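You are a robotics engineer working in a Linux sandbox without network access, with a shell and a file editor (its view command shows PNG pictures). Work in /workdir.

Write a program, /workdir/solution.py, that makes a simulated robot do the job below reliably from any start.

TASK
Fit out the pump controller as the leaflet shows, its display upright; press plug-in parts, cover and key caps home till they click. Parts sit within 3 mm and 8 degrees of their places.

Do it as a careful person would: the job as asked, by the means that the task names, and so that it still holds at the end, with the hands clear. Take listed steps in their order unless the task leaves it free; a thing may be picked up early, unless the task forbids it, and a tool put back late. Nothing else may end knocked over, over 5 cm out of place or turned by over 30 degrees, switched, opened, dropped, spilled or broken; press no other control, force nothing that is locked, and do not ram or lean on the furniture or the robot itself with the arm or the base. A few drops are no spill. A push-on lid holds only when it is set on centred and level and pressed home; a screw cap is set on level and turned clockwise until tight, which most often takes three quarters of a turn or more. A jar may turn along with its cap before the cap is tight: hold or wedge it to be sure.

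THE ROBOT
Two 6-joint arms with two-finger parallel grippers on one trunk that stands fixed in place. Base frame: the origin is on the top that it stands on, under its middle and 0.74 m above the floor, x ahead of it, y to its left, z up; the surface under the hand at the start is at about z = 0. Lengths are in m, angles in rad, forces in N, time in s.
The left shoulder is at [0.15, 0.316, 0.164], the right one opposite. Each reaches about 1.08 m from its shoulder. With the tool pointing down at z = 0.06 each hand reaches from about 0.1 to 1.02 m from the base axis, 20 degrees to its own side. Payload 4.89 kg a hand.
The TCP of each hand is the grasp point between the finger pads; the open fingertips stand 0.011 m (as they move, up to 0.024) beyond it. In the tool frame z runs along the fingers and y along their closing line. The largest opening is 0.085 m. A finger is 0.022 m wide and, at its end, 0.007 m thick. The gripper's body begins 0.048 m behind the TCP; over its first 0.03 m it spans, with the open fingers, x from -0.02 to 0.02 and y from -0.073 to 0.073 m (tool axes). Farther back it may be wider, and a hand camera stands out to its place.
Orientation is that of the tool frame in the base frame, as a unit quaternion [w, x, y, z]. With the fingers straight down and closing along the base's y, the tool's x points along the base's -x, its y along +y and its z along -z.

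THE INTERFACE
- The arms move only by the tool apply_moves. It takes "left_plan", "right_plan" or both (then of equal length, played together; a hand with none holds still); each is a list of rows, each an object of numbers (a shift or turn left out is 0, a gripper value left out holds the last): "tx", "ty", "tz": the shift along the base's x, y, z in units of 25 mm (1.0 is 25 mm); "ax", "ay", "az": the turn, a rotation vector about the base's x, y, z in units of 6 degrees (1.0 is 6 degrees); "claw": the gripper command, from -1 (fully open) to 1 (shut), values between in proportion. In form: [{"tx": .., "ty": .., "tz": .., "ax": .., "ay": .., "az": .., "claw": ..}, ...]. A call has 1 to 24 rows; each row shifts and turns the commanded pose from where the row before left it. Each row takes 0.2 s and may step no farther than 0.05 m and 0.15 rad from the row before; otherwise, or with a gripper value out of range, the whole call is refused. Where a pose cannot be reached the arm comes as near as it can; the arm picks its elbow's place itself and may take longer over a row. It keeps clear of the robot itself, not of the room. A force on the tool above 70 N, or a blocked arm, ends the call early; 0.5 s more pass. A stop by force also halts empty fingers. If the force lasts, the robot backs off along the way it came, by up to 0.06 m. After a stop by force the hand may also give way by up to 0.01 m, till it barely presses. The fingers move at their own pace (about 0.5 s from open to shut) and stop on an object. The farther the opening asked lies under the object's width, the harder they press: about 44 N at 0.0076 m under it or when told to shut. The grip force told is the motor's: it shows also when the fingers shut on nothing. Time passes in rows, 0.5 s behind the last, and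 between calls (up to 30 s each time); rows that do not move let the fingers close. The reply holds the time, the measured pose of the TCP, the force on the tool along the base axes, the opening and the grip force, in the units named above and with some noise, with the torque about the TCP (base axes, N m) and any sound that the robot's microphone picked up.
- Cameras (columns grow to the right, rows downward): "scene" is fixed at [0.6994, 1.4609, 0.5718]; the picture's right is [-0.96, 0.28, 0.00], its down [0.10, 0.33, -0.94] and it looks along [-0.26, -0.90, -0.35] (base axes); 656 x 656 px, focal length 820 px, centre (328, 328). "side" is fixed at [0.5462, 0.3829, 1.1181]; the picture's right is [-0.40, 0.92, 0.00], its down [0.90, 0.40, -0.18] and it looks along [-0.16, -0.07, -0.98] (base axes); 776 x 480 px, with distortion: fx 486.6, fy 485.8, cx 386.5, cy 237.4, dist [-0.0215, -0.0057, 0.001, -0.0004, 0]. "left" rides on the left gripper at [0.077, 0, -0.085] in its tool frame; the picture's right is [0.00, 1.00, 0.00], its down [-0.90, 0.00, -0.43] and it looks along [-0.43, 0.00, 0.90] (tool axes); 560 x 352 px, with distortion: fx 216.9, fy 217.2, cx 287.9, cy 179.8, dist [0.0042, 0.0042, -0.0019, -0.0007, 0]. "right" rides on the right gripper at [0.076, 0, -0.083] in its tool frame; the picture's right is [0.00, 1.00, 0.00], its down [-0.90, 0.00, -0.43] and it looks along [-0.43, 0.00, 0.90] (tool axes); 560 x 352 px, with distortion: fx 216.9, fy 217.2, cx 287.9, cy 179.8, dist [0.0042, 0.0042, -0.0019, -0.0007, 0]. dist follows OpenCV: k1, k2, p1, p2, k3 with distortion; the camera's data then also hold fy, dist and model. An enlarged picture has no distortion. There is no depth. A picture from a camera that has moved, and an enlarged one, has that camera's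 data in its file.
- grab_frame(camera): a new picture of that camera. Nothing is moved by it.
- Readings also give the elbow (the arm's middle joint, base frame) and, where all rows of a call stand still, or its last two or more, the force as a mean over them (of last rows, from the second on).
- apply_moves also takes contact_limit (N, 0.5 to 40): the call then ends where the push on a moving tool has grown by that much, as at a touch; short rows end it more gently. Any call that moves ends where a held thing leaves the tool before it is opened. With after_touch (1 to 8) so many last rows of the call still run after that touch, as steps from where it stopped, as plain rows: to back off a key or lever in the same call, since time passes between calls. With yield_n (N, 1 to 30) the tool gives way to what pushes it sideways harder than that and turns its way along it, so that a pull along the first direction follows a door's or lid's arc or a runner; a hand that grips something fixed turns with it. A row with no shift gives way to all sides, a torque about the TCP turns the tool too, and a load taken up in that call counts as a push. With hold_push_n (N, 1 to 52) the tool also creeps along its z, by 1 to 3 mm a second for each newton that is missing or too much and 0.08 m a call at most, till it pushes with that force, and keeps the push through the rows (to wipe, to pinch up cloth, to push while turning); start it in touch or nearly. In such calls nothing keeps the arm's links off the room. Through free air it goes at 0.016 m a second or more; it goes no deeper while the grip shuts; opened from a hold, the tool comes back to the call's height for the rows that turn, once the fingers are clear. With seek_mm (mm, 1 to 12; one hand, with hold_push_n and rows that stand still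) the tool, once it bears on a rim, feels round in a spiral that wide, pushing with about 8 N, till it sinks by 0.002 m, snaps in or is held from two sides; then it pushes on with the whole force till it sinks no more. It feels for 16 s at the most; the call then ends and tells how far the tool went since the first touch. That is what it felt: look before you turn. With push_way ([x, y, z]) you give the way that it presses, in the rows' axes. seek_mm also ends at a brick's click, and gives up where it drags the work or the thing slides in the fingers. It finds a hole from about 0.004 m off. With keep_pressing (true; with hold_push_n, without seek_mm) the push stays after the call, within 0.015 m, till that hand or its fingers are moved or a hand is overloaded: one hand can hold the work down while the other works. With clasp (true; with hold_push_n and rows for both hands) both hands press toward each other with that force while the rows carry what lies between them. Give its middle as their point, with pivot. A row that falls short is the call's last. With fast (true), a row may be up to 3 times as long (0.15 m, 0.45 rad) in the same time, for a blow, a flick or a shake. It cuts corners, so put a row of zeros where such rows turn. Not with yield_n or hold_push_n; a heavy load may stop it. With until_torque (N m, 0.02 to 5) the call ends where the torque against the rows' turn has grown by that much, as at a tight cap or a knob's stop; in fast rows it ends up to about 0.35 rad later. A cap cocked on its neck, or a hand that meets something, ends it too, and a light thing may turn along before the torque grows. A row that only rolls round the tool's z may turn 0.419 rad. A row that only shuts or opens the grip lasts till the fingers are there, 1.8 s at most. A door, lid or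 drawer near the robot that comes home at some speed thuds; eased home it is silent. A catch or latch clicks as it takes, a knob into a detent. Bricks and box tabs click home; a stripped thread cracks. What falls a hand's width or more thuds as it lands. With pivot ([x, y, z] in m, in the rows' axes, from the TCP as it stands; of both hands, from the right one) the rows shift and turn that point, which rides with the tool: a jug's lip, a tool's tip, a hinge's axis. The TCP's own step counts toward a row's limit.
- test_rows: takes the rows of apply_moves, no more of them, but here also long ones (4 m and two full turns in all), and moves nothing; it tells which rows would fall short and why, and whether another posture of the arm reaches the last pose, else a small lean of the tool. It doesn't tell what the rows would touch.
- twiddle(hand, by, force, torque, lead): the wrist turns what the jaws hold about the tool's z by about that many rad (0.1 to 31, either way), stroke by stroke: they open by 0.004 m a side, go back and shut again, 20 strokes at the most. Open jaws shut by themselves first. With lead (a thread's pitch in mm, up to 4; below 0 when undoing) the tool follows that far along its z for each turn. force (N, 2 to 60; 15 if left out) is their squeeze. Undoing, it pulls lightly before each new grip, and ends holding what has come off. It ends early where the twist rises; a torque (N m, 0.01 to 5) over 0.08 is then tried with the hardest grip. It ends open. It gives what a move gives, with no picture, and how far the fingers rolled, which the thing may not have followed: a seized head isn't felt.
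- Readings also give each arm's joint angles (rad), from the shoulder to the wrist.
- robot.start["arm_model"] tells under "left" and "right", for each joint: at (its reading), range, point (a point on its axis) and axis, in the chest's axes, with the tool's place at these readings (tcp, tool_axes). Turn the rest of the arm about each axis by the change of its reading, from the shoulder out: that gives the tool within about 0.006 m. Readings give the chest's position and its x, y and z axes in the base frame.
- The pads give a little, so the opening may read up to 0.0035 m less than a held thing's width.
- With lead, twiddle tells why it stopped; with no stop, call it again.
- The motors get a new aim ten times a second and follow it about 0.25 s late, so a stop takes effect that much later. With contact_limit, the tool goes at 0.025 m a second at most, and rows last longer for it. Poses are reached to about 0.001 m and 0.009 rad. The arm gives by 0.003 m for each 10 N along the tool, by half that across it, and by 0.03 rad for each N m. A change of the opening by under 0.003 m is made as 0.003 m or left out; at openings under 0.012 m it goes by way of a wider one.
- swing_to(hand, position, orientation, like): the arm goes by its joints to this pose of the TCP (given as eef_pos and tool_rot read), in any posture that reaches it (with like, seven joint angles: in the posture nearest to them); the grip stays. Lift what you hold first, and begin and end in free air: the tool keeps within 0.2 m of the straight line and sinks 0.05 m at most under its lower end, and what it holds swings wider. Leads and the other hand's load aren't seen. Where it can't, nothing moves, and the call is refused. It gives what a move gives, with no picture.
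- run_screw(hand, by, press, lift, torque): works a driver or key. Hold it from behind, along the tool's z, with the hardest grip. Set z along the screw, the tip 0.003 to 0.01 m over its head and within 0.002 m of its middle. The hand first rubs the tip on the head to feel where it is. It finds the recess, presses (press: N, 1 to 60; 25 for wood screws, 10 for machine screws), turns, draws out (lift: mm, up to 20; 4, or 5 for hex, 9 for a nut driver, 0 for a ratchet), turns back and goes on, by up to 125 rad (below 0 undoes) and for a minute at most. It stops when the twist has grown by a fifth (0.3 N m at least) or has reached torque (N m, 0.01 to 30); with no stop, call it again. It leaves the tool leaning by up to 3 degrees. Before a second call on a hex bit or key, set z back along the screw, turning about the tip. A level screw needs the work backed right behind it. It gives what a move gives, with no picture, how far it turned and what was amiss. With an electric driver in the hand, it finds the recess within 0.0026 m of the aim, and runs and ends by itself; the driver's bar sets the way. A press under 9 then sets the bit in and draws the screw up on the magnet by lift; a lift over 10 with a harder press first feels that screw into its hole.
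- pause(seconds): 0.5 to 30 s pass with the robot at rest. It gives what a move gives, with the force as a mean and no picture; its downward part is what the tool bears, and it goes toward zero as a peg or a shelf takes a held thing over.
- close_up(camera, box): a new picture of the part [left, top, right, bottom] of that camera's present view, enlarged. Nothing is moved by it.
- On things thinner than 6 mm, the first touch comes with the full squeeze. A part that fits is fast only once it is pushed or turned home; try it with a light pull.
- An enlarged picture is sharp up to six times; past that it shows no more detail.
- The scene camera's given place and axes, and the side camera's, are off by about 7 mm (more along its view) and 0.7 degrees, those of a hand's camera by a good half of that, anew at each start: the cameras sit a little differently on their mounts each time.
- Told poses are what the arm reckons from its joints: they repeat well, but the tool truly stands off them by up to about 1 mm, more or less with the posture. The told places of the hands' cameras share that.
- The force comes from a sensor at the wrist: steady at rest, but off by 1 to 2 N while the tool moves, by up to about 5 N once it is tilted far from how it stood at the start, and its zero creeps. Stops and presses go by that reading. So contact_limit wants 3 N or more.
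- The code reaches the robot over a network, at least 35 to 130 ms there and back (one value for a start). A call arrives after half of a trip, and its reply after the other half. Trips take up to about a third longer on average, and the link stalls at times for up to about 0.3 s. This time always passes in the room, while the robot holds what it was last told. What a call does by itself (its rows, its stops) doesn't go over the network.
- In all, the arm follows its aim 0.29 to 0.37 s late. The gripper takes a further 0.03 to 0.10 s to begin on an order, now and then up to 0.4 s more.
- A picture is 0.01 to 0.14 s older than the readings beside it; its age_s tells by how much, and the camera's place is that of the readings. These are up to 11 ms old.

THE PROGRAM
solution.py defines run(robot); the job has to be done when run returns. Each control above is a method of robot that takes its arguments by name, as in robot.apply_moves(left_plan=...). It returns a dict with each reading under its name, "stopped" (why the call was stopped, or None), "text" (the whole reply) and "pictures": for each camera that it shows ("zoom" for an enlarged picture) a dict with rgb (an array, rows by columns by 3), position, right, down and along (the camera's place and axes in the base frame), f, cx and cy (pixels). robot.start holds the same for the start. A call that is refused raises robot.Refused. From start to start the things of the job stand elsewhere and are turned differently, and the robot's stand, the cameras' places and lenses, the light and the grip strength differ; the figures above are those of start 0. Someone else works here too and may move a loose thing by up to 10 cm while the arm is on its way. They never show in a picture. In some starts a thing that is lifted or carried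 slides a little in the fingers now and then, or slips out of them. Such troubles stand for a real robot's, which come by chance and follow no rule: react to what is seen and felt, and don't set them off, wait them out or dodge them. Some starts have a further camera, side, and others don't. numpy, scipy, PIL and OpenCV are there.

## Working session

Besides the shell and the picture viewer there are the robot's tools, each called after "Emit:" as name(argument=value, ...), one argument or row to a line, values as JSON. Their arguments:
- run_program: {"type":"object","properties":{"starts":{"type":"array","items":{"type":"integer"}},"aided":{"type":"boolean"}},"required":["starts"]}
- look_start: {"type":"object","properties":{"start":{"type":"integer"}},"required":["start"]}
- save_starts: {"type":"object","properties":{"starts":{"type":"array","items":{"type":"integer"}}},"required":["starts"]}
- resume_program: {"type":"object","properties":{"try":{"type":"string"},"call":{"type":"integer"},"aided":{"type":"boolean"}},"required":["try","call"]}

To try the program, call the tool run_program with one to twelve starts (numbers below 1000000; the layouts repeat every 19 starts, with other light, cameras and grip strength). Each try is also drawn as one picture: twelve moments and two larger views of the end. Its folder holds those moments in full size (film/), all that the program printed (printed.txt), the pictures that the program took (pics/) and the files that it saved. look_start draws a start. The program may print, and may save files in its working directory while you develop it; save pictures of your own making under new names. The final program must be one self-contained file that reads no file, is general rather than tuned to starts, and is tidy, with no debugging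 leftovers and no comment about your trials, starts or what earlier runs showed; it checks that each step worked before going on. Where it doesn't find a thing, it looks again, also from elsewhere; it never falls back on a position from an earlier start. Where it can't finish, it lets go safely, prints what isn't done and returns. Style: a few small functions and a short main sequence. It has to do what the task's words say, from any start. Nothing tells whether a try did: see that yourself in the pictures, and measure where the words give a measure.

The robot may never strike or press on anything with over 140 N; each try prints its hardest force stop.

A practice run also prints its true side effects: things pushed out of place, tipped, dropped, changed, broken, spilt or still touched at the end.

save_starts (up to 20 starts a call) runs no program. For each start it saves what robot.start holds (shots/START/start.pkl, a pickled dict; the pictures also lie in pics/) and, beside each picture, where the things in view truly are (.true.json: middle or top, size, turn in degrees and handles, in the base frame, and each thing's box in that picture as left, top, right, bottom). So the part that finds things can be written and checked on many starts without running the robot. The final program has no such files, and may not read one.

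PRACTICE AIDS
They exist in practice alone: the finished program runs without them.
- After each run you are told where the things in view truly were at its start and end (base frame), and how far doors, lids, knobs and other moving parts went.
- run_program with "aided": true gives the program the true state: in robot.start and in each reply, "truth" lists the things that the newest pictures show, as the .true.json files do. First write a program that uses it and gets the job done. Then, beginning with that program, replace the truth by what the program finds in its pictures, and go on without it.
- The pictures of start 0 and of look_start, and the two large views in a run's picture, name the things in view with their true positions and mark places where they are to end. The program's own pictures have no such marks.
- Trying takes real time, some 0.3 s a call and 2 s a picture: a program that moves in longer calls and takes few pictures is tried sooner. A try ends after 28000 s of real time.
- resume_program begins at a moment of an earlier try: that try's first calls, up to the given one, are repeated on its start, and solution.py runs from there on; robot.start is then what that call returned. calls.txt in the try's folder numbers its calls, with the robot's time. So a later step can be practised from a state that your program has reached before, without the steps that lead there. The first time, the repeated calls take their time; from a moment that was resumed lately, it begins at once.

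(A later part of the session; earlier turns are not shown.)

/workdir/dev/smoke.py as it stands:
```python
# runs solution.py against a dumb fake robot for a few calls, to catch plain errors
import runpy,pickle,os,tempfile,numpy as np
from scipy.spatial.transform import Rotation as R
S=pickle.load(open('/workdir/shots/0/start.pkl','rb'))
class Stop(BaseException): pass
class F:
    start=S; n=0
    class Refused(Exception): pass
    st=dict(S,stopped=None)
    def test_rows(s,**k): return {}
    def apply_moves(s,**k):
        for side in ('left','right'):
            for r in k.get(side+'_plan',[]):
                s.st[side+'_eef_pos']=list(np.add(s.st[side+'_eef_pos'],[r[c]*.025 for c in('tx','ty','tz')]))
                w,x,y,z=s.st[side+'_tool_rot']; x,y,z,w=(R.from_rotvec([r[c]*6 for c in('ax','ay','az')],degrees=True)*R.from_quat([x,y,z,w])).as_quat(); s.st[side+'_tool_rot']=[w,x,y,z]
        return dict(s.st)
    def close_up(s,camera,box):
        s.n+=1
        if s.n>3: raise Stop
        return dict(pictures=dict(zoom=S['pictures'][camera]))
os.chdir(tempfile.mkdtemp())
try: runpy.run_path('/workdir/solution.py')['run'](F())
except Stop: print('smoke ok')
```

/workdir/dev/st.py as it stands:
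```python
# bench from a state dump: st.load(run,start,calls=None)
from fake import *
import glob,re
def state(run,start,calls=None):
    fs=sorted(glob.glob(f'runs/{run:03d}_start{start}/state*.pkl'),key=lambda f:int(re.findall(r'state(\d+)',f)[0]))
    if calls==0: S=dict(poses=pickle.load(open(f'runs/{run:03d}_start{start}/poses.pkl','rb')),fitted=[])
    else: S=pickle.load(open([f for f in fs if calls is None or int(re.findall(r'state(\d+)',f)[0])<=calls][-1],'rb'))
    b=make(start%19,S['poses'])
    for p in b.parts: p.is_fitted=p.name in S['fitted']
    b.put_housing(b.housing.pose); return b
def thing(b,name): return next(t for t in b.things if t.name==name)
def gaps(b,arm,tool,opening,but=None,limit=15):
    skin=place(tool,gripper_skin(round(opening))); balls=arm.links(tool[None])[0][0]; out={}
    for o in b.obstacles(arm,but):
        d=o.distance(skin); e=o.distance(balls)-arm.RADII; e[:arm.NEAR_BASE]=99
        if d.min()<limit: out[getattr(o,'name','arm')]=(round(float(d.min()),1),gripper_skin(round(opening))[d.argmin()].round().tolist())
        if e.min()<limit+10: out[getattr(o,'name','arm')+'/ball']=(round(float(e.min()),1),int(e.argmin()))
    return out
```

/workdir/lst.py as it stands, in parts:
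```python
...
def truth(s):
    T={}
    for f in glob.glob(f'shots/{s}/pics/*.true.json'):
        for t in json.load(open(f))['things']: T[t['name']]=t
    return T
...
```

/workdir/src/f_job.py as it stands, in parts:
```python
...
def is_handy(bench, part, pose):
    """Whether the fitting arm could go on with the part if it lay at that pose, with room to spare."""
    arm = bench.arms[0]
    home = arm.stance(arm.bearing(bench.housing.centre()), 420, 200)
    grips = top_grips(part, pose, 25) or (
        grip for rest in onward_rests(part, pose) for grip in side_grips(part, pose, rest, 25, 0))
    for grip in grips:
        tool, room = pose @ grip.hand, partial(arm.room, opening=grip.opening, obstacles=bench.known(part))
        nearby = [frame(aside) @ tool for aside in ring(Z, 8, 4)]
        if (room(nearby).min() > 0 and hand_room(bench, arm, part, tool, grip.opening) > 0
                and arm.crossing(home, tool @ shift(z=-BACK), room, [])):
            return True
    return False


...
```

```bash
cd /workdir; sed -i 's/room, \[\])):/room)):/' src/f_job.py; sed -n 70,80p src/f_job.py; python3 build.py dev; python3 dev/smoke.py; cat dev/plan2.py; cat src/z_dev.py; cat build.py; nproc
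```

```text
    home = arm.stance(arm.bearing(bench.housing.centre()), 420, 200)
    grips = top_grips(part, pose, 25) or (
        grip for rest in onward_rests(part, pose) for grip in side_grips(part, pose, rest, 25, 0))
    for grip in grips:
        tool, room = pose @ grip.hand, partial(arm.room, opening=grip.opening, obstacles=bench.known(part))
        nearby = [frame(aside) @ tool for aside in ring(Z, 8, 4)]
        if (room(nearby).min() > 0 and hand_room(bench, arm, part, tool, grip.opening) > 0
                and arm.crossing(home, tool @ shift(z=-BACK), room)):
            return True
    return False

1416 lines
end 0.0 14 2
smoke ok
# offline planning test: real surveyed layouts (S) or random ones (rS)
from st import *
from plan import layout
def real(s):
    fs=[f for f in glob.glob('runs/*/poses.pkl') if int(re.findall(r'start(\d+)',f)[0])%19==s and int(f[5:8])>=14]
    if not fs: return None
    P=pickle.load(open(max(fs),'rb')); L=layout(s)
    return {k:P.get(k) if P.get(k) is not None else L[k] for k in L}
def random_layout(seed):
    rng=np.random.default_rng(seed); have=[s for s in range(19) if real(s)]; s=rng.choice(have); P=real(s)
    b=make(s,P); H=P['housing']
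    for p in b.parts: p.pose=None
    Ls=[layout(k) for k in range(19) if (k==2)==(s==2)]
    for p in [b.parts[10]]+b.parts:
        while p.pose is None:
            L=Ls[rng.integers(len(Ls))]; names=['cover'] if p.name=='cover' else [n for n in L if n not in ('cover','housing','leaflet') and 'holder' not in n] if s==2 else [n for n in L if (('cap' in n or n=='display') and 'cap' in p.name or p.name=='display' and 'cap' in n or n==p.name)]
            src=L.get(names[rng.integers(len(names))])
            if src is None: continue
            xy=(H@inv(L['housing'])@src)[:2,3]+rng.normal(0,25,2)
            rest=p.rests[0] if p.name in('cover','display','capacitor') else p.rests[1]
            pose=shift(*xy)@turn(Z,rng.uniform(0,360))@rest; pts=place(pose,p.shape.skin(5))
            if min(t.distance(pts).min() for t in b.known())>15 and min(norm((pts-a.base)[:,:2],axis=1).min() for a in b.arms)>110 and place(inv(P['leaflet']),pts)[:,1].max()<0 or 0: p.pose=pose
            elif p.name=='cover' and min(t.distance(pts).min() for t in b.known())>15: p.pose=pose
    return s,{t.name:t.pose for t in b.things}
def sim(tag,only=None):
    s,P=random_layout(int(tag[1:])) if tag[0]=='r' else (int(tag),real(int(tag)))
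    if P is None: return
    b=make(s,P); out=[]; t0=time.process_time()
    Bench.look=lambda b,a,*k:b.sight(a,a.pose)
    for part in b.parts:
        steps=''; arm=b.arms[0]; t1=time.process_time()
        if only and part.name!=only: part.is_fitted=True; b.put_housing(b.housing.pose); continue
        if only: return b,part
        at=part.centre().round()[:2]
        try:
            for k in range(5):
                arm=b.arms[0]; n=len(close_views(b,arm,part))
                if n<2: steps+=f'v{n}'
                plan=seating_plan(b,arm,part)
                if plan:
                    g,seat=plan; setpose(arm,shift(z=LIFT)@part.pose@g.hand,g.width); arm.held=inv(g.hand)
                    if not b.go(arm,shift(z=entry_height(b,part,seat)+14)@b.housing.pose@seat@g.hand,part): raise Mishap('no way to seat')
                    setpose(arm,b.housing.pose@seat@g.hand@shift(z=-BACK),g.width+5); arm.held=None; part.is_fitted=True; b.put_housing(b.housing.pose); steps+='S'; break
                plan=carrying_plan(b,arm,part)
                if not plan:
                    arm=b.arms[1]; make_way(b,arm); n=len(close_views(b,arm,part)); plan=carrying_plan(b,arm,part); steps+='h'+(f'v{n}' if n<2 else '')
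                if not plan: raise Mishap('no grip')
                g,rest=plan; part.tried.append(part.pose@g.hand); setpose(arm,shift(z=LIFT)@part.pose@g.hand,g.width); arm.held=inv(g.hand)
                for pose in islice(free_places(b,arm,part,rest),40):
                    if b.go(arm,shift(z=LIFT)@pose@g.hand,part): break
                else: pose=part.pose; steps+='(back)'
                part.pose=pose; setpose(arm,pose@g.hand@shift(z=-BACK),g.width+12); arm.held=None
                steps+=('U' if rest[2,2]>.9 else 'L')+('' if g.opening-g.width>6 else "'")
                make_way(b,b.arms[0])
            else: raise Mishap('loop')
        except Mishap as e:
            steps+=f'!{e} {part.name}@{at}'; part.is_fitted=True; b.put_housing(b.housing.pose)
            for a in b.arms: a.held=None; setpose(a,a.stance(a.bearing(a.pose[:3,3]) if a is b.arms[0] else 45*-a.sense,360,400))
            make_way(b,b.arms[0])
        dt=time.process_time()-t1
        out.append(steps+(f'({dt:.0f}s)' if dt>10 else ''))
    print(tag,f'L{s}' if tag[0]=='r' else '',' '.join(out),f'{time.process_time()-t0:.0f}s',flush=True)
if __name__=='__main__':
    for s in sys.argv[1:]: sim(s)
# ---- development hooks (not part of the final program)
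import pickle as _pk, time as _time, traceback as _tb
_N=[0]; _T=[0]; _B=[None]; _CALLS=[0]
def log(*a):
    with open('log.txt','a') as f: print(f'[{_T[0]:.0f}|{_CALLS[0]}]',*a,file=f)
def _p(pose):
    if pose is None: return None
    up=pose[2,:3]; k=np.abs(up).argmax(); h=pose[:3,0] if k==2 else pose[:3,2]
    return f"({pose[0,3]:.1f},{pose[1,3]:.1f},{pose[2,3]:.1f}) {'+-'[int(up[k]<0)]}{'xyz'[k]} off={np.degrees(np.arccos(min(1,abs(up[k])))):.1f} yaw={np.degrees(np.arctan2(h[1],h[0])):.1f}"
def _d(a,b):
    m,s=step_between(a,b); return f"{m.round(1).tolist()} {s.round(1).tolist()}"
def draw(view,shape,pose,text):
    im=np.clip(view.rgb,0,255).astype(np.uint8).copy()
    if pose is not None:
        tol=0.4+0.8*view.pixel_size(place(pose,shape.middle)); pts,_,off=match_edges(view,shape,pose,2*tol)
        for (u,v),o in zip(view.pixels(pts),off): cv2.circle(im,(int(round(u)),int(round(v))),1,(255,0,255) if abs(o)<tol else (255,255,0),-1)
    _N[0]+=1; cv2.putText(im,f'{_N[0]} {text}',(4,20),0,0.6,(255,0,0),2); cv2.imwrite(f'd{_N[0]:04d}.jpg',im[...,::-1]); return f'#{_N[0]}'
_V=[]
def _wrap(name,after,owner=None):
    f=getattr(owner,name) if owner else globals()[name]
    def g(*a,**k):
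        pre=dict(t=_time.process_time(),held=[getattr(x,'held',None) for x in a if isinstance(x,Arm)],pose=[x.pose for x in a if isinstance(x,Part)],housing=_B[0] and _B[0].housing.pose,nv=len(_V))
        try: r=f(*a,**k)
        except Mishap as e:
            if not getattr(e,'told',0): e.told=1; log('MISHAP in',name,e)
            if name=='take': after(pre,None,*a,**k)
            raise
        after(pre,r,*a,**k); return r
    setattr(owner,name,g) if owner else globals().__setitem__(name,g)
def _look(pre,v,bench,arm,point=None,span=None):
    _B[0]=bench; _V.append(v)
    if len(_V)>8: _V[-9]=None
    if point is None: log('wide',draw(v,None,None,'wide'),arm.side,_p(arm.pose))
_wrap('look',_look,Bench)
def _dump(tag,views,**k):
    def one(v):
        return dict(rgb=cv2.imencode('.png',np.clip(v.rgb+.5,0,255).astype(np.uint8))[1],told=v.told,mount=v.camera.mount,mat=v.camera.mat,focal=v.focal,principal=v.principal,grain=v.grain,
                    blinds=[(np.column_stack([s.centres,s.halves,s.is_round]),p,next((t.name for t in _B[0].things if t.shape is s),None)) for s,p in v.blinds])
    _pk.dump(dict(views=[one(v) for v in views],**k),open(f'v{_N[0]:04d}_{tag}.pkl','wb'))
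_REC=[]
_wrap('recognise',lambda pre,r,view,thing,*a:_REC.append((r[1],thing,r[0])))
def _identify(pre,r,bench,arm,things,*a):
    R=sorted(_REC[-len(things):],key=lambda x:-x[0]); s,t,p=R[0]
    log('identify',draw(_V[-1],t.shape,p,f'{t.name} {s:.2f}'),'OK' if s>SURE else 'no',[(x[1].name,round(float(x[0]),2)) for x in R],_p(p),f"{_time.process_time()-pre['t']:.1f}s")
_wrap('identify',_identify)
def _locate(pre,r,bench,arm,part):
    V=[v for v in _V[pre['nv']:] if v]
    log('locate',part.name,arm.side,r,[draw(v,part.shape,part.pose,'locate '+part.name) for v in V],[round(float(likeness(v,part,part.pose)),2) for v in V],_p(part.pose),'moved',_d(pre['pose'][0],part.pose))
    _dump('locate',V,name=part.name,guess=pre['pose'][0],pose=part.pose)
_wrap('locate',_locate)
_wrap('calibrate',lambda pre,r,bench,arm:log('mount',arm.side,_d(np.eye(4),arm.camera.mount),'housing',_p(bench.housing.pose),[round(float(x[0]),2) for x in _REC[-8:]]))
def _take(pre,r,bench,arm,part,grip):
    if len(_V)>pre['nv']: log('take',part.name,arm.side,draw(_V[-1],part.shape,part.pose,'take '+part.name),f'a={agreement(_V[-1],part.shape,part.pose,0.15):.2f}','seen',_d(pre['pose'][0],part.pose),f'width {arm.opening:.1f}/{grip.width:.0f}/{grip.opening:.0f}','tool',_p(arm.pose),'held',None if arm.held is None else _d(inv(grip.hand),arm.held))
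_wrap('take',_take)
def _hold(pre,r,bench,arm,part):
    c=frame(part.shape.middle)
    log('hold',r,draw(_V[-1],part.shape,part.pose,'hold '+part.name),f'a={agreement(_V[-1],part.shape,part.pose,0.1):.2f}','slid',_d(pre['held'][0]@c,arm.held@c),f'w={arm.opening:.1f}')
    _dump('hold',_V[-1:],name=part.name,tool=arm.pose,held=pre['held'][0],now=arm.held,opening=arm.opening)
_wrap('check_hold',_hold)
_wrap('put_down',lambda pre,r,bench,arm,part,rest:log('put',part.name,_p(part.pose)))
_wrap('measure_housing',lambda pre,r,bench,arm:log('housing',draw(_V[-1],bench.landmark().shape,bench.landmark().pose,'housing'),_d(pre['housing'],bench.housing.pose)))
_wrap('standing_proud',lambda pre,r,bench,arm,part,seat:log('proud',draw(_V[-1],part.shape,part.pose,'seated '+part.name),r,f'a={agreement(_V[-1],part.shape,part.pose,0.1):.2f}',_dump('proud',_V[-1:],name=part.name,pose=part.pose,housing=bench.housing.pose) or ''))
for _n in ('seating_plan','carrying_plan'): _wrap(_n,lambda pre,r,bench,arm,part,_n=_n:log(_n,part.name,arm.side,r is not None,f"{_time.process_time()-pre['t']:.1f}s") if r is None or _time.process_time()-pre['t']>2 else None)
_R=[None]
_wrap('read',lambda pre,r,arm,reply:_R.__setitem__(0,reply),Arm)
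def _send(pre,r,arm,rows,**o):
    if not rows: return
    R=_R[0]; _T[0]=R['t']
    if r or R.get('heard') or 'hold_push_n' in o:
        rel=''
        if arm.held is not None and _B[0]: rel='part in housing '+_p(inv(_B[0].housing.pose)@arm.pose@arm.held)
        log('  send',o,'stopped:',r and r[30:75],'heard:',R.get('heard'),'F',R[arm.side+'_ft_force'],rel,[v for k,v in R.items() if 'went' in k or 'seek' in k])
_wrap('send',_send,Arm)
_wrap('accepts',lambda pre,r,arm,poses:r or log('REFUSED',arm.side,_p(poses[-1])),Arm)
class _Counting:
    def __init__(s,r): s._r=r
    def __getattr__(s,n):
        f=getattr(s._r,n)
        if n not in ('apply_moves','close_up','test_rows','pause'): return f
        def g(**k): _CALLS[0]+=1; return f(**k)
        return g
_wrap('persist',lambda pre,r,bench,part:(log('DONE',part.name,f'cpu {_time.process_time():.0f}'),_pk.dump(dict(poses={t.name:t.pose for t in bench.things},fitted=[p.name for p in bench.parts if p.is_fitted],cams=[(a.side,a.camera.mount,a.camera.mat) for a in bench.arms]),open(f'state{_CALLS[0]}.pkl','wb'))))
_wrap('survey',lambda pre,r,bench:(log('SURVEY missing',[t.name for t in bench.things if t.pose is None]),_pk.dump({t.name:t.pose for t in bench.things},open('poses.pkl','wb'))))
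_run=run
def run(robot):
    try: _run(_Counting(robot))
    except Exception: log(_tb.format_exc()); raise
    finally: print('end',_T[0],_CALLS[0],round(_time.process_time()))
import sys,glob,os
os.chdir(os.path.dirname(os.path.abspath(__file__)))
core=''.join(open(f).read() for f in sorted(glob.glob('src/[a-y]_*.py')))
open('dev/core.py','w').write(core)
open('solution.py','w').write(core+''.join('\n\n'+open(f'src/z_{a}.py').read() for a in sys.argv[1:]))
print(len(core.splitlines()),'lines')
2
```

```bash
cd /workdir/dev; (OMP_NUM_THREADS=1 timeout 3000 python3 plan2.py 13 2 r1 r2 r3 r4 r5 r6 r7 r8 r9 r10 > /tmp/p2a.txt 2>&1 &) ; sleep 1; echo started
```

```text
started
```

Emit:
run_program(
  starts=[1,2,4,13,6,7],
)

```text
start 1: the program ran to its end; ended at 2729 s after 1670 calls; force stops 0; side effects: none; picture: runs/018_start1/film.png
truly, at the start (base frame, m): white capacitor middle [0.246, 0.19, 0.028], turned 132.0 degrees; green terminal plug middle [0.397, 0.367, 0.007], turned 19.0 degrees; orange terminal plug middle [0.556, 0.171, 0.007], turned 130.0 degrees; grey terminal plug middle [0.215, 0.254, 0.007], turned 110.0 degrees; black relay middle [0.592, 0.203, 0.007], turned -7.0 degrees; purple flow module middle [0.495, 0.503, 0.006], turned -34.0 degrees; blue relay middle [0.266, 0.352, 0.007], turned 81.0 degrees; red fuse middle [0.37, 0.452, 0.006], turned -41.0 degrees; yellow fuse middle [0.618, 0.281, 0.006], turned -98.0 degrees; display module middle [0.496, 0.129, 0.017], turned 138.0 degrees; controller cover middle [0.313, -0.109, 0.027], turned -127.0 degrees; red key cap middle [0.155, 0.26, 0.006], turned 146.0 degrees; yellow key cap middle [0.395, 0.072, 0.006], turned -167.0 degrees; white key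 cap middle [0.174, 0.0, 0.017], turned 94.0 degrees; black key cap middle [0.124, 0.292, 0.006], turned -145.0 degrees; black parts holder middle [0.566, 0.389, 0.007], turned -135.0 degrees
truly, at the end (base frame, m): white capacitor middle [0.406, 0.23, 0.048], turned 139.0 degrees; green terminal plug middle [0.477, 0.255, 0.036], turned -135.0 degrees; orange terminal plug middle [0.454, 0.278, 0.036], turned 45.0 degrees; grey terminal plug middle [0.432, 0.3, 0.036], turned -135.0 degrees; black relay middle [0.453, 0.233, 0.038], turned 45.0 degrees; purple flow module middle [0.431, 0.255, 0.035], turned -135.0 degrees; blue relay middle [0.409, 0.276, 0.035], turned 45.0 degrees; red fuse middle [0.433, 0.202, 0.034], turned 45.0 degrees; yellow fuse middle [0.38, 0.259, 0.034], turned 45.0 degrees; display module middle [0.386, 0.176, 0.038], turned -135.0 degrees; controller cover middle [0.406, 0.23, 0.055], turned -135.0 degrees; red key cap middle [0.155, 0.26, 0.006], turned 146.0 degrees; yellow key cap middle [0.307, 0.083, 0.006], turned 29.0 degrees; white key cap middle [0.174, 0.0, 0.017], turned 94.0 degrees; black key cap middle [0.329, 0.201, 0.057], turned -83.0 degrees
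green plug: something is in the way
yellow fuse: something is in the way
white key cap: it is nowhere to be seen
white key cap: neither hand can get at it
white key cap: neither hand can get at it
white key cap: neither hand can get at it
white key cap: neither hand can get at it
white key cap: neither hand can get at it
white key cap: neither hand can get at it
white key cap: neither hand can get at it
white key cap: neither hand can get at it
white key cap: neither hand can get at it
Stopped: the white key cap could not be fitted. Not done: white key cap, yellow key cap, red key cap.
end 2729.2 1670 893

start 2: the program ran to its end; ended at 1862 s after 1240 calls; force stops 0; side effects: none; picture: runs/018_start2/film.png
truly, at the start (base frame, m): white capacitor middle [0.172, -0.304, 0.028], turned -40.0 degrees; green terminal plug middle [0.2, 0.013, 0.007], turned -108.0 degrees; orange terminal plug middle [0.211, -0.159, 0.007], turned -130.0 degrees; grey terminal plug middle [0.54, -0.09, 0.007], turned -55.0 degrees; black relay middle [0.485, -0.194, 0.007], turned -103.0 degrees; purple flow module middle [0.489, -0.373, 0.006], turned 177.0 degrees; blue relay middle [0.375, 0.077, 0.007], turned -1.0 degrees; red fuse middle [0.543, -0.163, 0.006], turned -85.0 degrees; yellow fuse middle [0.211, -0.215, 0.006], turned -57.0 degrees; display module middle [0.504, -0.272, 0.017], turned 134.0 degrees; controller cover middle [0.618, -0.462, 0.027], turned -15.0 degrees; red key cap middle [0.458, -0.41, 0.006], turned -105.0 degrees; yellow key cap middle [0.213, -0.36, 0.006], turned 114.0 degrees; white key cap middle [0.267, -0.318, 0.006], turned -125.0 degrees; black key cap middle [0.249, -0.413, 0.006], turned -167.0 degrees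; controller leaflet middle [0.678, -0.133, 0.133], turned -87.0 degrees
truly, at the end (base frame, m): green terminal plug middle [0.408, -0.232, 0.036], turned 90.0 degrees; orange terminal plug middle [0.375, -0.232, 0.036], turned 90.0 degrees; grey terminal plug middle [0.344, -0.232, 0.036], turned 91.0 degrees; black relay middle [0.406, -0.265, 0.038], turned -90.0 degrees; purple flow module middle [0.375, -0.265, 0.035], turned -90.0 degrees; blue relay middle [0.344, -0.265, 0.035], turned 90.0 degrees; red fuse middle [0.414, -0.299, 0.034], turned -90.0 degrees; yellow fuse middle [0.336, -0.298, 0.034], turned -90.0 degrees; display module middle [0.399, -0.352, 0.038], turned -90.0 degrees; controller cover middle [0.375, -0.3, 0.055], turned -90.0 degrees; red key cap middle [0.341, -0.321, 0.057], turned 42.0 degrees; yellow key cap middle [0.341, -0.339, 0.057], turned -131.0 degrees; white key cap middle [0.341, -0.357, 0.057], turned -32.0 degrees; black key cap middle [0.341, -0.375, 0.057], turned -54.0 degrees; controller housing middle [0.375, -0.292, 0.03], turned -90.0 degrees; grey parts holder middle [0.335, -0.535, 0.007], turned -90.0 degrees
blue relay: it does not lie as expected
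end 1862.4 1240 206

start 4: the program ran to its end; ended at 1782 s after 1277 calls; force stops 0; side effects: none; picture: runs/018_start4/film.png
truly, at the start (base frame, m): white capacitor middle [0.441, 0.07, 0.028], turned -50.0 degrees; green terminal plug middle [0.682, 0.259, 0.007], turned 52.0 degrees; orange terminal plug middle [0.591, 0.59, 0.007], turned -140.0 degrees; grey terminal plug middle [0.346, 0.374, 0.007], turned 124.0 degrees; black relay middle [0.531, 0.179, 0.007], turned -113.0 degrees; purple flow module middle [0.761, 0.359, 0.006], turned 174.0 degrees; blue relay middle [0.518, 0.098, 0.007], turned 9.0 degrees; red fuse middle [0.403, 0.549, 0.006], turned -2.0 degrees; yellow fuse middle [0.371, 0.42, 0.006], turned 116.0 degrees; display module middle [0.154, 0.254, 0.017], turned -57.0 degrees; controller cover middle [0.352, -0.12, 0.027], turned -124.0 degrees; red key cap middle [0.297, 0.311, 0.006], turned -4.0 degrees; yellow key cap middle [0.396, 0.039, 0.006], turned 15.0 degrees; white key cap middle [0.162, 0.191, 0.006], turned 43.0 degrees; black key cap middle [0.032, 0.175, 0.006], turned 67.0 degrees; controller leaflet middle [0.679, 0.063, 0.133], turned -135.0 degrees
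truly, at the end (base frame, m): white capacitor middle [0.407, 0.23, 0.048], turned -44.0 degrees; green terminal plug middle [0.479, 0.253, 0.036], turned 44.0 degrees; orange terminal plug middle [0.456, 0.277, 0.036], turned -135.0 degrees; grey terminal plug middle [0.434, 0.299, 0.036], turned 45.0 degrees; black relay middle [0.454, 0.232, 0.038], turned 44.0 degrees; purple flow module middle [0.432, 0.254, 0.035], turned 45.0 degrees; blue relay middle [0.41, 0.276, 0.035], turned 44.0 degrees; red fuse middle [0.434, 0.202, 0.034], turned 45.0 degrees; yellow fuse middle [0.381, 0.259, 0.034], turned -136.0 degrees; display module middle [0.386, 0.176, 0.038], turned -136.0 degrees; controller cover middle [0.407, 0.23, 0.055], turned -136.0 degrees; red key cap middle [0.368, 0.239, 0.057], turned 36.0 degrees; yellow key cap middle [0.355, 0.227, 0.057], turned 106.0 degrees; white key cap middle [0.342, 0.214, 0.057], turned -130.0 degrees; black key cap middle [0.329, 0.202, 0.057], turned -103.0 degrees; controller housing middle [0.412, 0.235, 0.03], turned -136.0 degrees
grey plug: it is nowhere to be seen
green plug: it does not lie as expected
end 1781.7 1277 189

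start 13: the program ran to its end; ended at 1746 s after 969 calls; force stops 0; side effects: none; picture: runs/018_start13/film.png
truly, at the start (base frame, m): white capacitor middle [0.071, 0.089, 0.028], turned -172.0 degrees; green terminal plug middle [0.35, 0.438, 0.007], turned -168.0 degrees; orange terminal plug middle [0.654, 0.28, 0.007], turned 77.0 degrees; grey terminal plug middle [0.525, 0.142, 0.007], turned -20.0 degrees; black relay middle [0.289, 0.35, 0.007], turned -52.0 degrees; purple flow module middle [0.403, 0.016, 0.006], turned 136.0 degrees; blue relay middle [0.587, 0.522, 0.007], turned -65.0 degrees; red fuse middle [0.206, 0.336, 0.006], turned 89.0 degrees; yellow fuse middle [0.387, 0.399, 0.006], turned 118.0 degrees; display module middle [0.229, 0.245, 0.017], turned -57.0 degrees; controller cover middle [0.294, -0.087, 0.027], turned 148.0 degrees; red key cap middle [0.176, 0.274, 0.006], turned -43.0 degrees; yellow key cap middle [0.314, 0.296, 0.006], turned -134.0 degrees; white key cap middle [-0.023, 0.071, 0.006], turned 49.0 degrees; black key cap middle [0.122, -0.127, 0.006], turned -79.0 degrees; controller leaflet middle [0.659, 0.068, 0.133], turned -131.0 degrees
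truly, at the end (base frame, m): white capacitor middle [0.371, 0.195, 0.048], turned 87.0 degrees; green terminal plug middle [0.442, 0.221, 0.036], turned -134.0 degrees; orange terminal plug middle [0.419, 0.244, 0.036], turned 46.0 degrees; grey terminal plug middle [0.397, 0.265, 0.036], turned 47.0 degrees; black relay middle [0.418, 0.198, 0.038], turned -134.0 degrees; blue relay middle [0.374, 0.241, 0.035], turned -134.0 degrees; red fuse middle [0.399, 0.167, 0.034], turned -134.0 degrees; yellow fuse middle [0.345, 0.224, 0.033], turned 46.0 degrees; display module middle [0.352, 0.141, 0.038], turned -134.0 degrees; controller cover middle [0.371, 0.195, 0.055], turned -134.0 degrees; red key cap middle [0.176, 0.274, 0.006], turned -43.0 degrees; yellow key cap middle [0.314, 0.296, 0.006], turned -134.0 degrees; white key cap middle [-0.023, 0.071, 0.006], turned 49.0 degrees; black key cap middle [0.122, -0.127, 0.006], turned -79.0 degrees
black key cap: neither hand can get at it
black key cap: neither hand can get at it
black key cap: neither hand can get at it
black key cap: neither hand can get at it
black key cap: neither hand can get at it
black key cap: neither hand can get at it
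black key cap: neither hand can get at it
black key cap: neither hand can get at it
black key cap: neither hand can get at it
black key cap: neither hand can get at it
Stopped: the black key cap could not be fitted. Not done: black key cap, white key cap, yellow key cap, red key cap.
end 1746.0 969 6311

start 6: the program ran to its end; ended at 1816 s after 1299 calls; force stops 0; side effects: none; picture: runs/018_start6/film.png
truly, at the start (base frame, m): white capacitor middle [0.198, 0.219, 0.028], turned -46.0 degrees; green terminal plug middle [0.256, 0.384, 0.007], turned 94.0 degrees; orange terminal plug middle [0.324, 0.342, 0.007], turned 23.0 degrees; grey terminal plug middle [0.343, 0.513, 0.007], turned 98.0 degrees; black relay middle [0.541, 0.148, 0.007], turned -170.0 degrees; purple flow module middle [0.55, 0.545, 0.006], turned 88.0 degrees; blue relay middle [0.406, 0.367, 0.007], turned -113.0 degrees; red fuse middle [0.523, 0.335, 0.006], turned -141.0 degrees; yellow fuse middle [0.714, 0.466, 0.006], turned 150.0 degrees; display module middle [0.422, 0.044, 0.017], turned -172.0 degrees; controller cover middle [0.343, -0.045, 0.027], turned -44.0 degrees; red key cap middle [0.122, -0.017, 0.006], turned 70.0 degrees; yellow key cap middle [0.182, 0.317, 0.006], turned 180.0 degrees; white key cap middle [0.278, 0.274, 0.006], turned -35.0 degrees; black key cap middle [0.474, 0.137, 0.006], turned 105.0 degrees; controller leaflet middle [0.714, 0.096, 0.133], turned -135.0 degrees
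truly, at the end (base frame, m): white capacitor middle [0.407, 0.23, 0.048], turned -34.0 degrees; green terminal plug middle [0.478, 0.256, 0.036], turned 46.0 degrees; orange terminal plug middle [0.454, 0.279, 0.036], turned 46.0 degrees; grey terminal plug middle [0.432, 0.3, 0.036], turned 46.0 degrees; black relay middle [0.453, 0.234, 0.038], turned 46.0 degrees; purple flow module middle [0.431, 0.255, 0.035], turned 46.0 degrees; blue relay middle [0.409, 0.277, 0.035], turned -134.0 degrees; red fuse middle [0.435, 0.203, 0.034], turned -134.0 degrees; yellow fuse middle [0.38, 0.258, 0.034], turned 46.0 degrees; display module middle [0.388, 0.176, 0.038], turned -134.0 degrees; controller cover middle [0.407, 0.23, 0.055], turned -134.0 degrees; red key cap middle [0.368, 0.238, 0.057], turned 47.0 degrees; yellow key cap middle [0.355, 0.225, 0.057], turned 138.0 degrees; white key cap middle [0.343, 0.212, 0.057], turned -60.0 degrees; black key cap middle [0.33, 0.199, 0.057], turned -92.0 degrees; controller housing middle [0.412, 0.235, 0.03], turned -134.0 degrees
grey plug: it is nowhere to be seen
orange plug: it does not lie as expected
end 1816.4 1299 188

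start 7: the program ran to its end; ended at 1547 s after 1140 calls; force stops 0; side effects: none; picture: runs/018_start7/film.png
truly, at the start (base frame, m): white capacitor middle [0.399, 0.076, 0.028], turned -162.0 degrees; green terminal plug middle [0.363, 0.429, 0.007], turned -41.0 degrees; orange terminal plug middle [0.702, 0.412, 0.007], turned 47.0 degrees; grey terminal plug middle [0.494, 0.334, 0.007], turned 20.0 degrees; black relay middle [0.552, 0.241, 0.007], turned 8.0 degrees; purple flow module middle [0.396, 0.526, 0.006], turned -147.0 degrees; blue relay middle [0.654, 0.301, 0.007], turned 136.0 degrees; red fuse middle [0.74, 0.443, 0.006], turned -93.0 degrees; yellow fuse middle [0.504, 0.16, 0.006], turned 34.0 degrees; display module middle [0.269, 0.317, 0.017], turned -119.0 degrees; controller cover middle [0.403, -0.105, 0.027], turned 129.0 degrees; red key cap middle [0.181, -0.008, 0.006], turned -58.0 degrees; yellow key cap middle [0.349, 0.052, 0.006], turned 11.0 degrees; white key cap middle [0.257, 0.199, 0.006], turned -80.0 degrees; black key cap middle [0.11, 0.197, 0.006], turned 113.0 degrees; black parts holder middle [0.566, 0.389, 0.007], turned -135.0 degrees
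truly, at the end (base frame, m): white capacitor middle [0.407, 0.23, 0.048], turned -145.0 degrees; green terminal plug middle [0.478, 0.254, 0.036], turned 45.0 degrees; orange terminal plug middle [0.455, 0.278, 0.036], turned 45.0 degrees; grey terminal plug middle [0.433, 0.3, 0.036], turned 45.0 degrees; black relay middle [0.454, 0.232, 0.038], turned 45.0 degrees; purple flow module middle [0.432, 0.254, 0.035], turned -135.0 degrees; blue relay middle [0.41, 0.276, 0.035], turned 45.0 degrees; red fuse middle [0.434, 0.202, 0.034], turned 45.0 degrees; yellow fuse middle [0.381, 0.259, 0.034], turned 45.0 degrees; display module middle [0.387, 0.176, 0.038], turned -135.0 degrees; controller cover middle [0.407, 0.23, 0.055], turned -135.0 degrees; red key cap middle [0.368, 0.239, 0.057], turned -101.0 degrees; yellow key cap middle [0.355, 0.226, 0.057], turned 58.0 degrees; white key cap middle [0.342, 0.214, 0.057], turned -53.0 degrees; black key cap middle [0.33, 0.201, 0.057], turned -164.0 degrees; controller housing middle [0.412, 0.235, 0.03], turned -135.0 degrees
end 1547.3 1140 127
```

```bash
cd /workdir; cat /tmp/p2a.txt; grep -n "white key cap\|yellow key cap\|SURVEY\|holder" runs/018_start1/log.txt | cut -c1-260 | head -70
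```

```text
13  U'S LUS US US LUS LUS US US US(10s) S S v1hLUS(501s) LUS LUS LUS 542s
2  US US US US LUS US LUS US US(10s) S S LUS hLhLhLhLhL!loop white key cap@[ 267. -317.](188s) LUS U'S 224s
r1 L4 US LUS LUS US US US US US US(13s) US S LUS US LUS U'S 43s
r2 L13 LUS LUS US LUS US US US US S S S LUS LUS LUS LUS 36s
r3 L13 US LUS US US US US LUS US US(14s) S S US US LUS LUS 47s
r4 L7 US US US US US LUS US US S US S LUS LUS LUS LUS 40s
r5 L6 US US LUS US US LUS US LUS S S S U'S LUS US L'US 40s
r6 L4 US LUS US US US US LUS US S US S US LUS US US 44s
r7 L14 LUS LUS LUS LUS U'S US US US S US S US US LUS LUS 48s
r8 L7 LUS US US L'US US LUS US US S S S LUS LUS US US 39s
r9 L4 US U'S US US LUS US US US S S S US LUS US LUS 30s
r10 L7 US U'S US US LUS LUS US US S S S US LUS U'S LUS 25s
12:[76|56] identify #10 no [('black holder', 0.36)] (516.6,339.4,-0.0) +z off=0.0 yaw=45.4 0.3s
13:[76|57] identify #11 no [('grey holder', 0.34)] (48.2,586.2,-0.0) +z off=0.0 yaw=45.0 0.2s
14:[76|58] identify #12 no [('grey holder', 0.52)] (299.5,-115.4,-0.0) +z off=0.0 yaw=-127.7 0.2s
15:[76|59] identify #13 no [('grey holder', 0.37)] (599.3,71.2,-0.0) +z off=0.0 yaw=-134.2 0.2s
16:[76|60] identify #14 no [('grey holder', 0.29)] (512.0,-18.7,0.0) +z off=0.0 yaw=-134.1 0.2s
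20:[82|66] identify #18 OK [('black holder', 1.0)] (565.2,388.9,0.0) +z off=0.0 yaw=-135.0 0.3s
21:[82|67] identify #19 OK [('grey holder', 0.98)] (195.8,51.3,-0.0) +z off=0.0 yaw=-144.7 0.2s
42:[131|111] identify #40 OK [('display', 0.99), ('black relay', 0.49), ('grey plug', 0.47), ('capacitor', 0.47), ('white key cap', 0.25), ('black key cap', 0.19)] (495.3,128.9,-0.0) +z off=0.0 yaw=-131.7 2.1s
43:[131|112] identify #41 OK [('black relay', 0.8), ('grey plug', 0.48), ('white key cap', 0.47), ('capacitor', 0.39), ('black key cap', 0.38)] (607.3,200.1,7.0) +x off=0.0 yaw=172.7 1.7s
44:[131|113] identify #42 OK [('capacitor', 0.91), ('grey plug', 0.49), ('black key cap', 0.47), ('white key cap', 0.47)] (244.8,190.0,-0.0) +z off=0.0 yaw=-67.8 1.3s
49:[131|118] identify #47 OK [('grey plug', 0.9), ('white key cap', 0.52)] (208.7,267.6,7.0) +x off=0.0 yaw=-69.5 0.8s
50:[131|119] identify #48 OK [('yellow key cap', 0.96), ('yellow fuse', 0.69)] (406.4,74.3,6.0) +x off=0.0 yaw=-167.6 0.8s
53:[131|122] identify #51 no [('white key cap', 0.72)] (389.8,-80.6,6.0) +x off=0.0 yaw=-37.5 0.3s
54:[131|123] identify #52 no [('white key cap', 0.34)] (170.8,671.4,-0.0) +z off=0.0 yaw=165.0 0.3s
55:[131|124] identify #53 no [('white key cap', 0.53)] (613.6,294.2,6.0) +x off=0.0 yaw=-72.7 0.3s
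56:[131|125] identify #54 no [('white key cap', 0.44)] (377.2,453.0,-0.0) +z off=0.0 yaw=97.5 0.3s
60:[152|131] identify #58 no [('white key cap', 0.65)] (305.4,-21.1,6.0) +x off=0.0 yaw=-37.4 0.4s
61:[152|132] identify #59 no [('white key cap', 0.49)] (137.3,270.5,6.0) +x off=0.0 yaw=-34.0 0.3s
62:[152|133] identify #60 no [('white key cap', 0.36)] (375.9,461.7,6.0) +x off=0.0 yaw=-140.5 0.3s
63:[152|134] identify #61 no [('white key cap', 0.44)] (158.7,259.9,-0.0) +z off=0.0 yaw=-82.5 0.4s
67:[163|141] identify #65 no [('white key cap', 0.48)] (406.3,74.9,6.0) +x off=0.0 yaw=-171.5 0.3s
68:[163|142] identify #66 no [('white key cap', 0.47)] (572.4,174.0,6.0) +x off=0.0 yaw=-134.7 0.2s
71:[169|147] identify #69 no [('white key cap', 0.51)] (383.2,456.8,6.0) +x off=0.0 yaw=-126.0 0.4s
72:[169|148] identify #70 no [('white key cap', 0.56)] (536.9,166.1,6.0) +x off=0.0 yaw=42.3 0.4s
73:[169|149] identify #71 no [('white key cap', 0.41)] (75.7,570.0,6.0) +x off=0.0 yaw=-135.6 0.2s
75:[179|154] identify #73 no [('white key cap', 0.54)] (624.8,276.5,0.0) +z off=0.0 yaw=-0.2 0.4s
76:[179|155] identify #74 no [('white key cap', 0.54)] (551.8,179.3,0.0) +z off=0.0 yaw=-15.7 0.3s
77:[179|156] identify #75 no [('white key cap', 0.45)] (547.6,172.5,6.0) +x off=0.0 yaw=-47.6 0.3s
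78:[179|157] identify #76 no [('white key cap', 0.49)] (357.9,444.7,6.0) +x off=0.0 yaw=45.4 0.3s
80:[184|161] identify #78 no [('white key cap', 0.31)] (371.1,841.8,6.0) +x off=0.0 yaw=-135.1 0.2s
81:[184|162] identify #79 no [('white key cap', 0.49)] (376.8,454.9,-0.0) +z off=0.0 yaw=15.1 0.3s
82:[184|163] identify #80 no [('white key cap', 0.42)] (619.6,283.6,-0.0) +z off=0.0 yaw=45.0 0.3s
83:[184|164] identify #81 no [('white key cap', 0.36)] (173.4,644.0,6.0) +x off=0.0 yaw=-135.9 0.3s
85:[188|168] identify #83 no [('white key cap', 0.49)] (627.4,277.8,6.0) +x off=0.0 yaw=165.9 0.3s
86:[188|169] identify #84 no [('white key cap', 0.28)] (222.9,697.8,6.0) +x off=0.0 yaw=-135.3 0.3s
87:[188|170] identify #85 no [('white key cap', 0.45)] (271.7,768.6,6.0) +x off=0.0 yaw=-134.4 0.3s
88:[188|171] identify #86 no [('white key cap', 0.45)] (292.4,788.7,6.0) +x off=0.0 yaw=-135.0 0.3s
90:[193|175] identify #88 no [('white key cap', 0.48)] (373.0,450.0,-0.0) +z off=0.0 yaw=30.0 0.4s
91:[193|176] identify #89 no [('white key cap', 0.54)] (371.9,432.7,6.0) +x off=0.0 yaw=143.2 0.4s
92:[193|177] identify #90 no [('white key cap', 0.44)] (381.8,68.5,6.0) +x off=0.0 yaw=12.5 0.4s
94:[197|181] identify #92 no [('white key cap', 0.43)] (384.6,69.0,6.0) +x off=0.0 yaw=14.6 0.4s
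95:[197|182] identify #93 no [('white key cap', 0.59)] (351.8,449.1,6.0) +x off=0.0 yaw=-26.4 0.3s
96:[197|183] identify #94 no [('white key cap', 0.44)] (381.2,449.2,6.0) +x off=0.0 yaw=149.6 0.3s
97:[197|184] identify #95 no [('white key cap', 0.6)] (142.2,267.9,6.0) +x off=0.0 yaw=-34.0 0.3s
99:[202|188] identify #97 no [('white key cap', 0.42)] (629.4,280.8,6.0) +x off=0.0 yaw=164.0 0.3s
100:[202|189] identify #98 no [('white key cap', 0.48)] (554.3,181.5,0.0) +z off=0.0 yaw=157.5 0.3s
101:[202|190] identify #99 no [('white key cap', 0.33)] (358.4,459.8,6.0) +x off=0.0 yaw=-34.7 0.3s
102:[202|191] identify #100 no [('white key cap', 0.57)] (362.2,435.4,-0.0) +z off=0.0 yaw=-15.0 0.4s
104:[207|195] identify #102 no [('white key cap', 0.46)] (624.1,267.6,5.2) +x off=1.8 yaw=107.7 0.4s
105:[207|196] identify #103 no [('white key cap', 0.41)] (377.8,454.4,0.2) +z off=0.3 yaw=97.5 0.5s
106:[207|197] identify #104 no [('white key cap', 0.66)] (399.1,77.6,0.1) +z off=1.0 yaw=-59.9 0.6s
107:[207|198] identify #105 no [('white key cap', 0.61)] (542.1,179.5,0.0) +z off=0.5 yaw=-82.6 0.6s
108:[207|199] identify #106 no [('white key cap', 0.61)] (381.3,116.3,31.0) -z off=0.7 yaw=-127.7 0.6s
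109:[207|200] identify #107 no [('white key cap', 0.57)] (522.8,253.2,11.4) +x off=0.1 yaw=-134.9 0.5s
110:[207|201] identify #108 no [('white key cap', 0.62)] (427.3,344.7,11.6) +x off=1.2 yaw=-134.3 0.6s
111:[207|202] identify #109 no [('white key cap', 0.41)] (384.5,-60.7,34.3) +x off=0.1 yaw=-37.7 0.4s
113:[218|207] identify #111 no [('white key cap', 0.39)] (148.8,264.6,-0.0) +z off=2.1 yaw=-90.0 0.4s
114:[218|208] identify #112 no [('white key cap', 0.48)] (376.3,462.6,5.0) +x off=1.8 yaw=-144.8 0.4s
115:[218|209] identify #113 no [('white key cap', 0.65)] (545.9,177.3,0.1) +z off=3.5 yaw=120.0 0.6s
116:[218|210] identify #114 no [('white key cap', 0.45)] (518.8,245.8,30.9) -z off=3.9 yaw=150.2 0.4s
117:[218|211] identify #115 no [('white key cap', 0.6)] (298.2,205.1,31.5) -z off=6.1 yaw=90.5 0.5s
118:[218|212] identify #116 no [('white key cap', 0.73)] (388.3,115.1,30.3) -z off=2.8 yaw=97.4 0.6s
119:[218|213] identify #117 OK [('white key cap', 0.82)] (425.4,179.1,11.4) +x off=0.1 yaw=-44.6 0.4s
120:[218|213] SURVEY missing []
345:[1508|1108] locate white key cap left False ['#285', '#286'] [0.38, 0.53] (425.4,179.1,11.4) +x off=0.1 yaw=-44.6 moved [0.0, 0.0, 0.0] [0.0, 0.0, 0.0]
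347:[1514|1112] identify #288 no [('white key cap', 0.54)] (400.4,75.7,0.1) +z off=1.5 yaw=15.0 0.9s
348:[1514|1113] identify #289 no [('white key cap', 0.45)] (562.2,483.4,16.8) +x off=1.0 yaw=-134.8 0.5s
349:[1514|1114] identify #290 no [('white key cap', 0.7)] (305.1,214.4,10.7) +x off=2.7 yaw=-142.2 0.7s
350:[1514|1115] identify #291 no [('white key cap', 0.64)] (382.9,113.9,31.2) -z off=2.4 yaw=113.0 0.6s
351:[1514|1116] identify #292 no [('white key cap', 0.46)] (429.1,325.1,62.8) +x off=0.1 yaw=-135.0 0.5s
```

View /workdir/runs/018_start1/film.png

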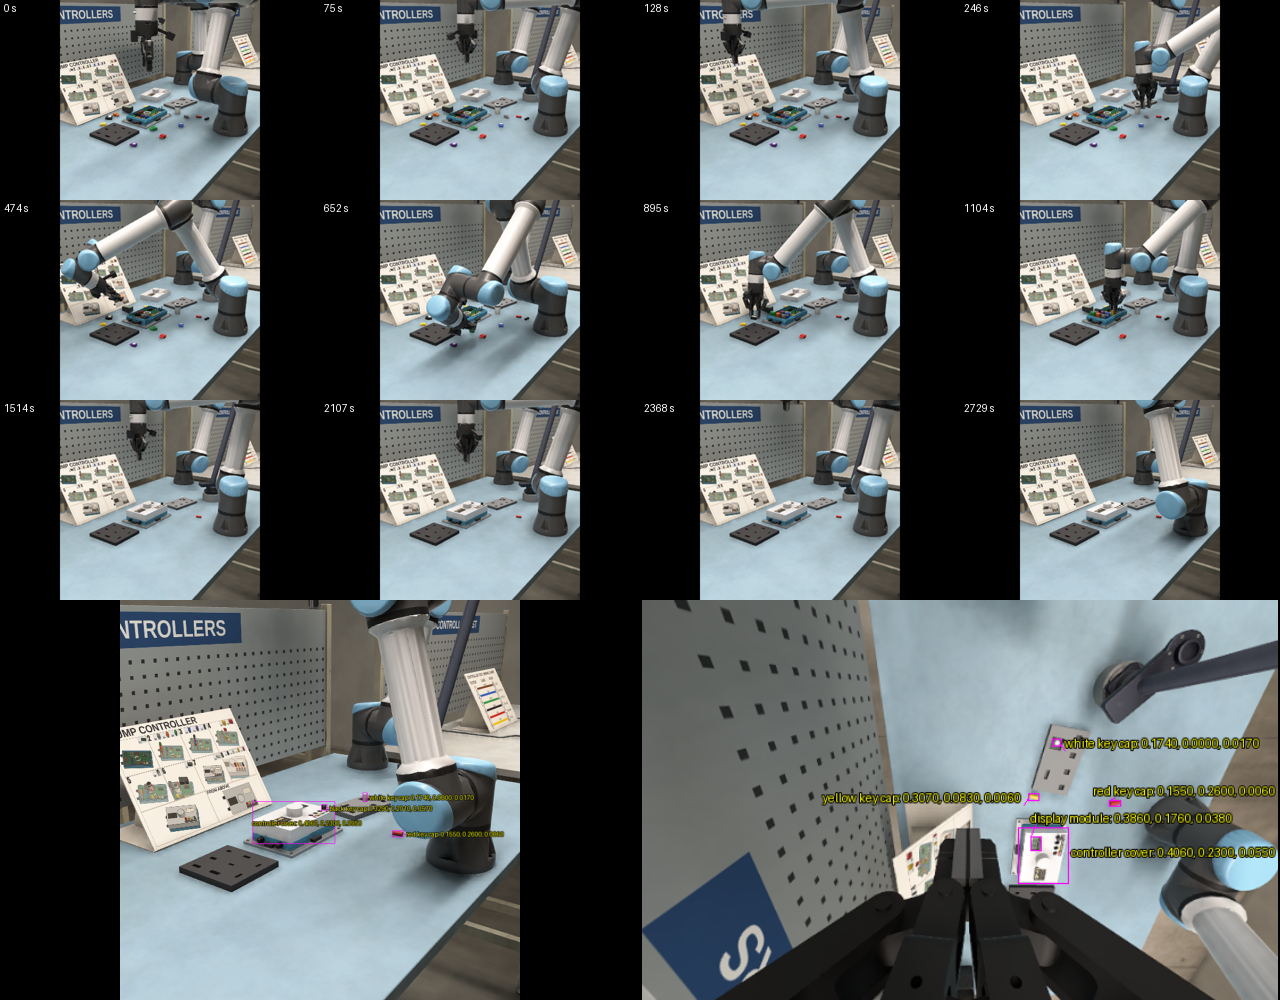

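```bash
cd /workdir; cat lst.py; python3 - <<'E'
from lst import truth
import collections
Zs=collections.defaultdict(list)
for s in range(19):
    T=truth(s)
    for k,v in T.items():
        Zs[k].append((s,[round(1000*x) for x in (v.get('middle') or v.get('top'))]))
for k,v in Zs.items():
    print(k, len(v), ' '.join(f"{s}:{p[0]},{p[1]},{p[2]}" for s,p in v))
E
```

```text
import json,glob,pickle,sys
def truth(s):
    T={}
    for f in glob.glob(f'shots/{s}/pics/*.true.json'):
        for t in json.load(open(f))['things']: T[t['name']]=t
    return T
if __name__=='__main__':
  for s in map(int,sys.argv[1:]):
    T=truth(s)
    d=pickle.load(open(f'shots/{s}/start.pkl','rb'))
    print('==',s,d['left_eef_pos'],d['right_eef_pos'],list(d['pictures']), d['arm_model']['left']['point'][0],d['arm_model']['right']['point'][0])
    out=[]
    for n,t in T.items():
        small=max(t['size'])<0.04 and t['size'][0]<0.025
        odd=(small and (t['tilt']!=90 or t['foot_top_z'][0]>0.001)) or (not small and t['tilt']!=0)
        if odd or max(t['size'])>0.1: out.append(f"{n}{t['centre']} y{t['yaw']} t{t['tilt']}")
    print('   ',len(T),'; '.join(out))Traceback (most recent call last):
  File "<stdin>", line 7, in <module>
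TypeError: 'NoneType' object is not iterable
```

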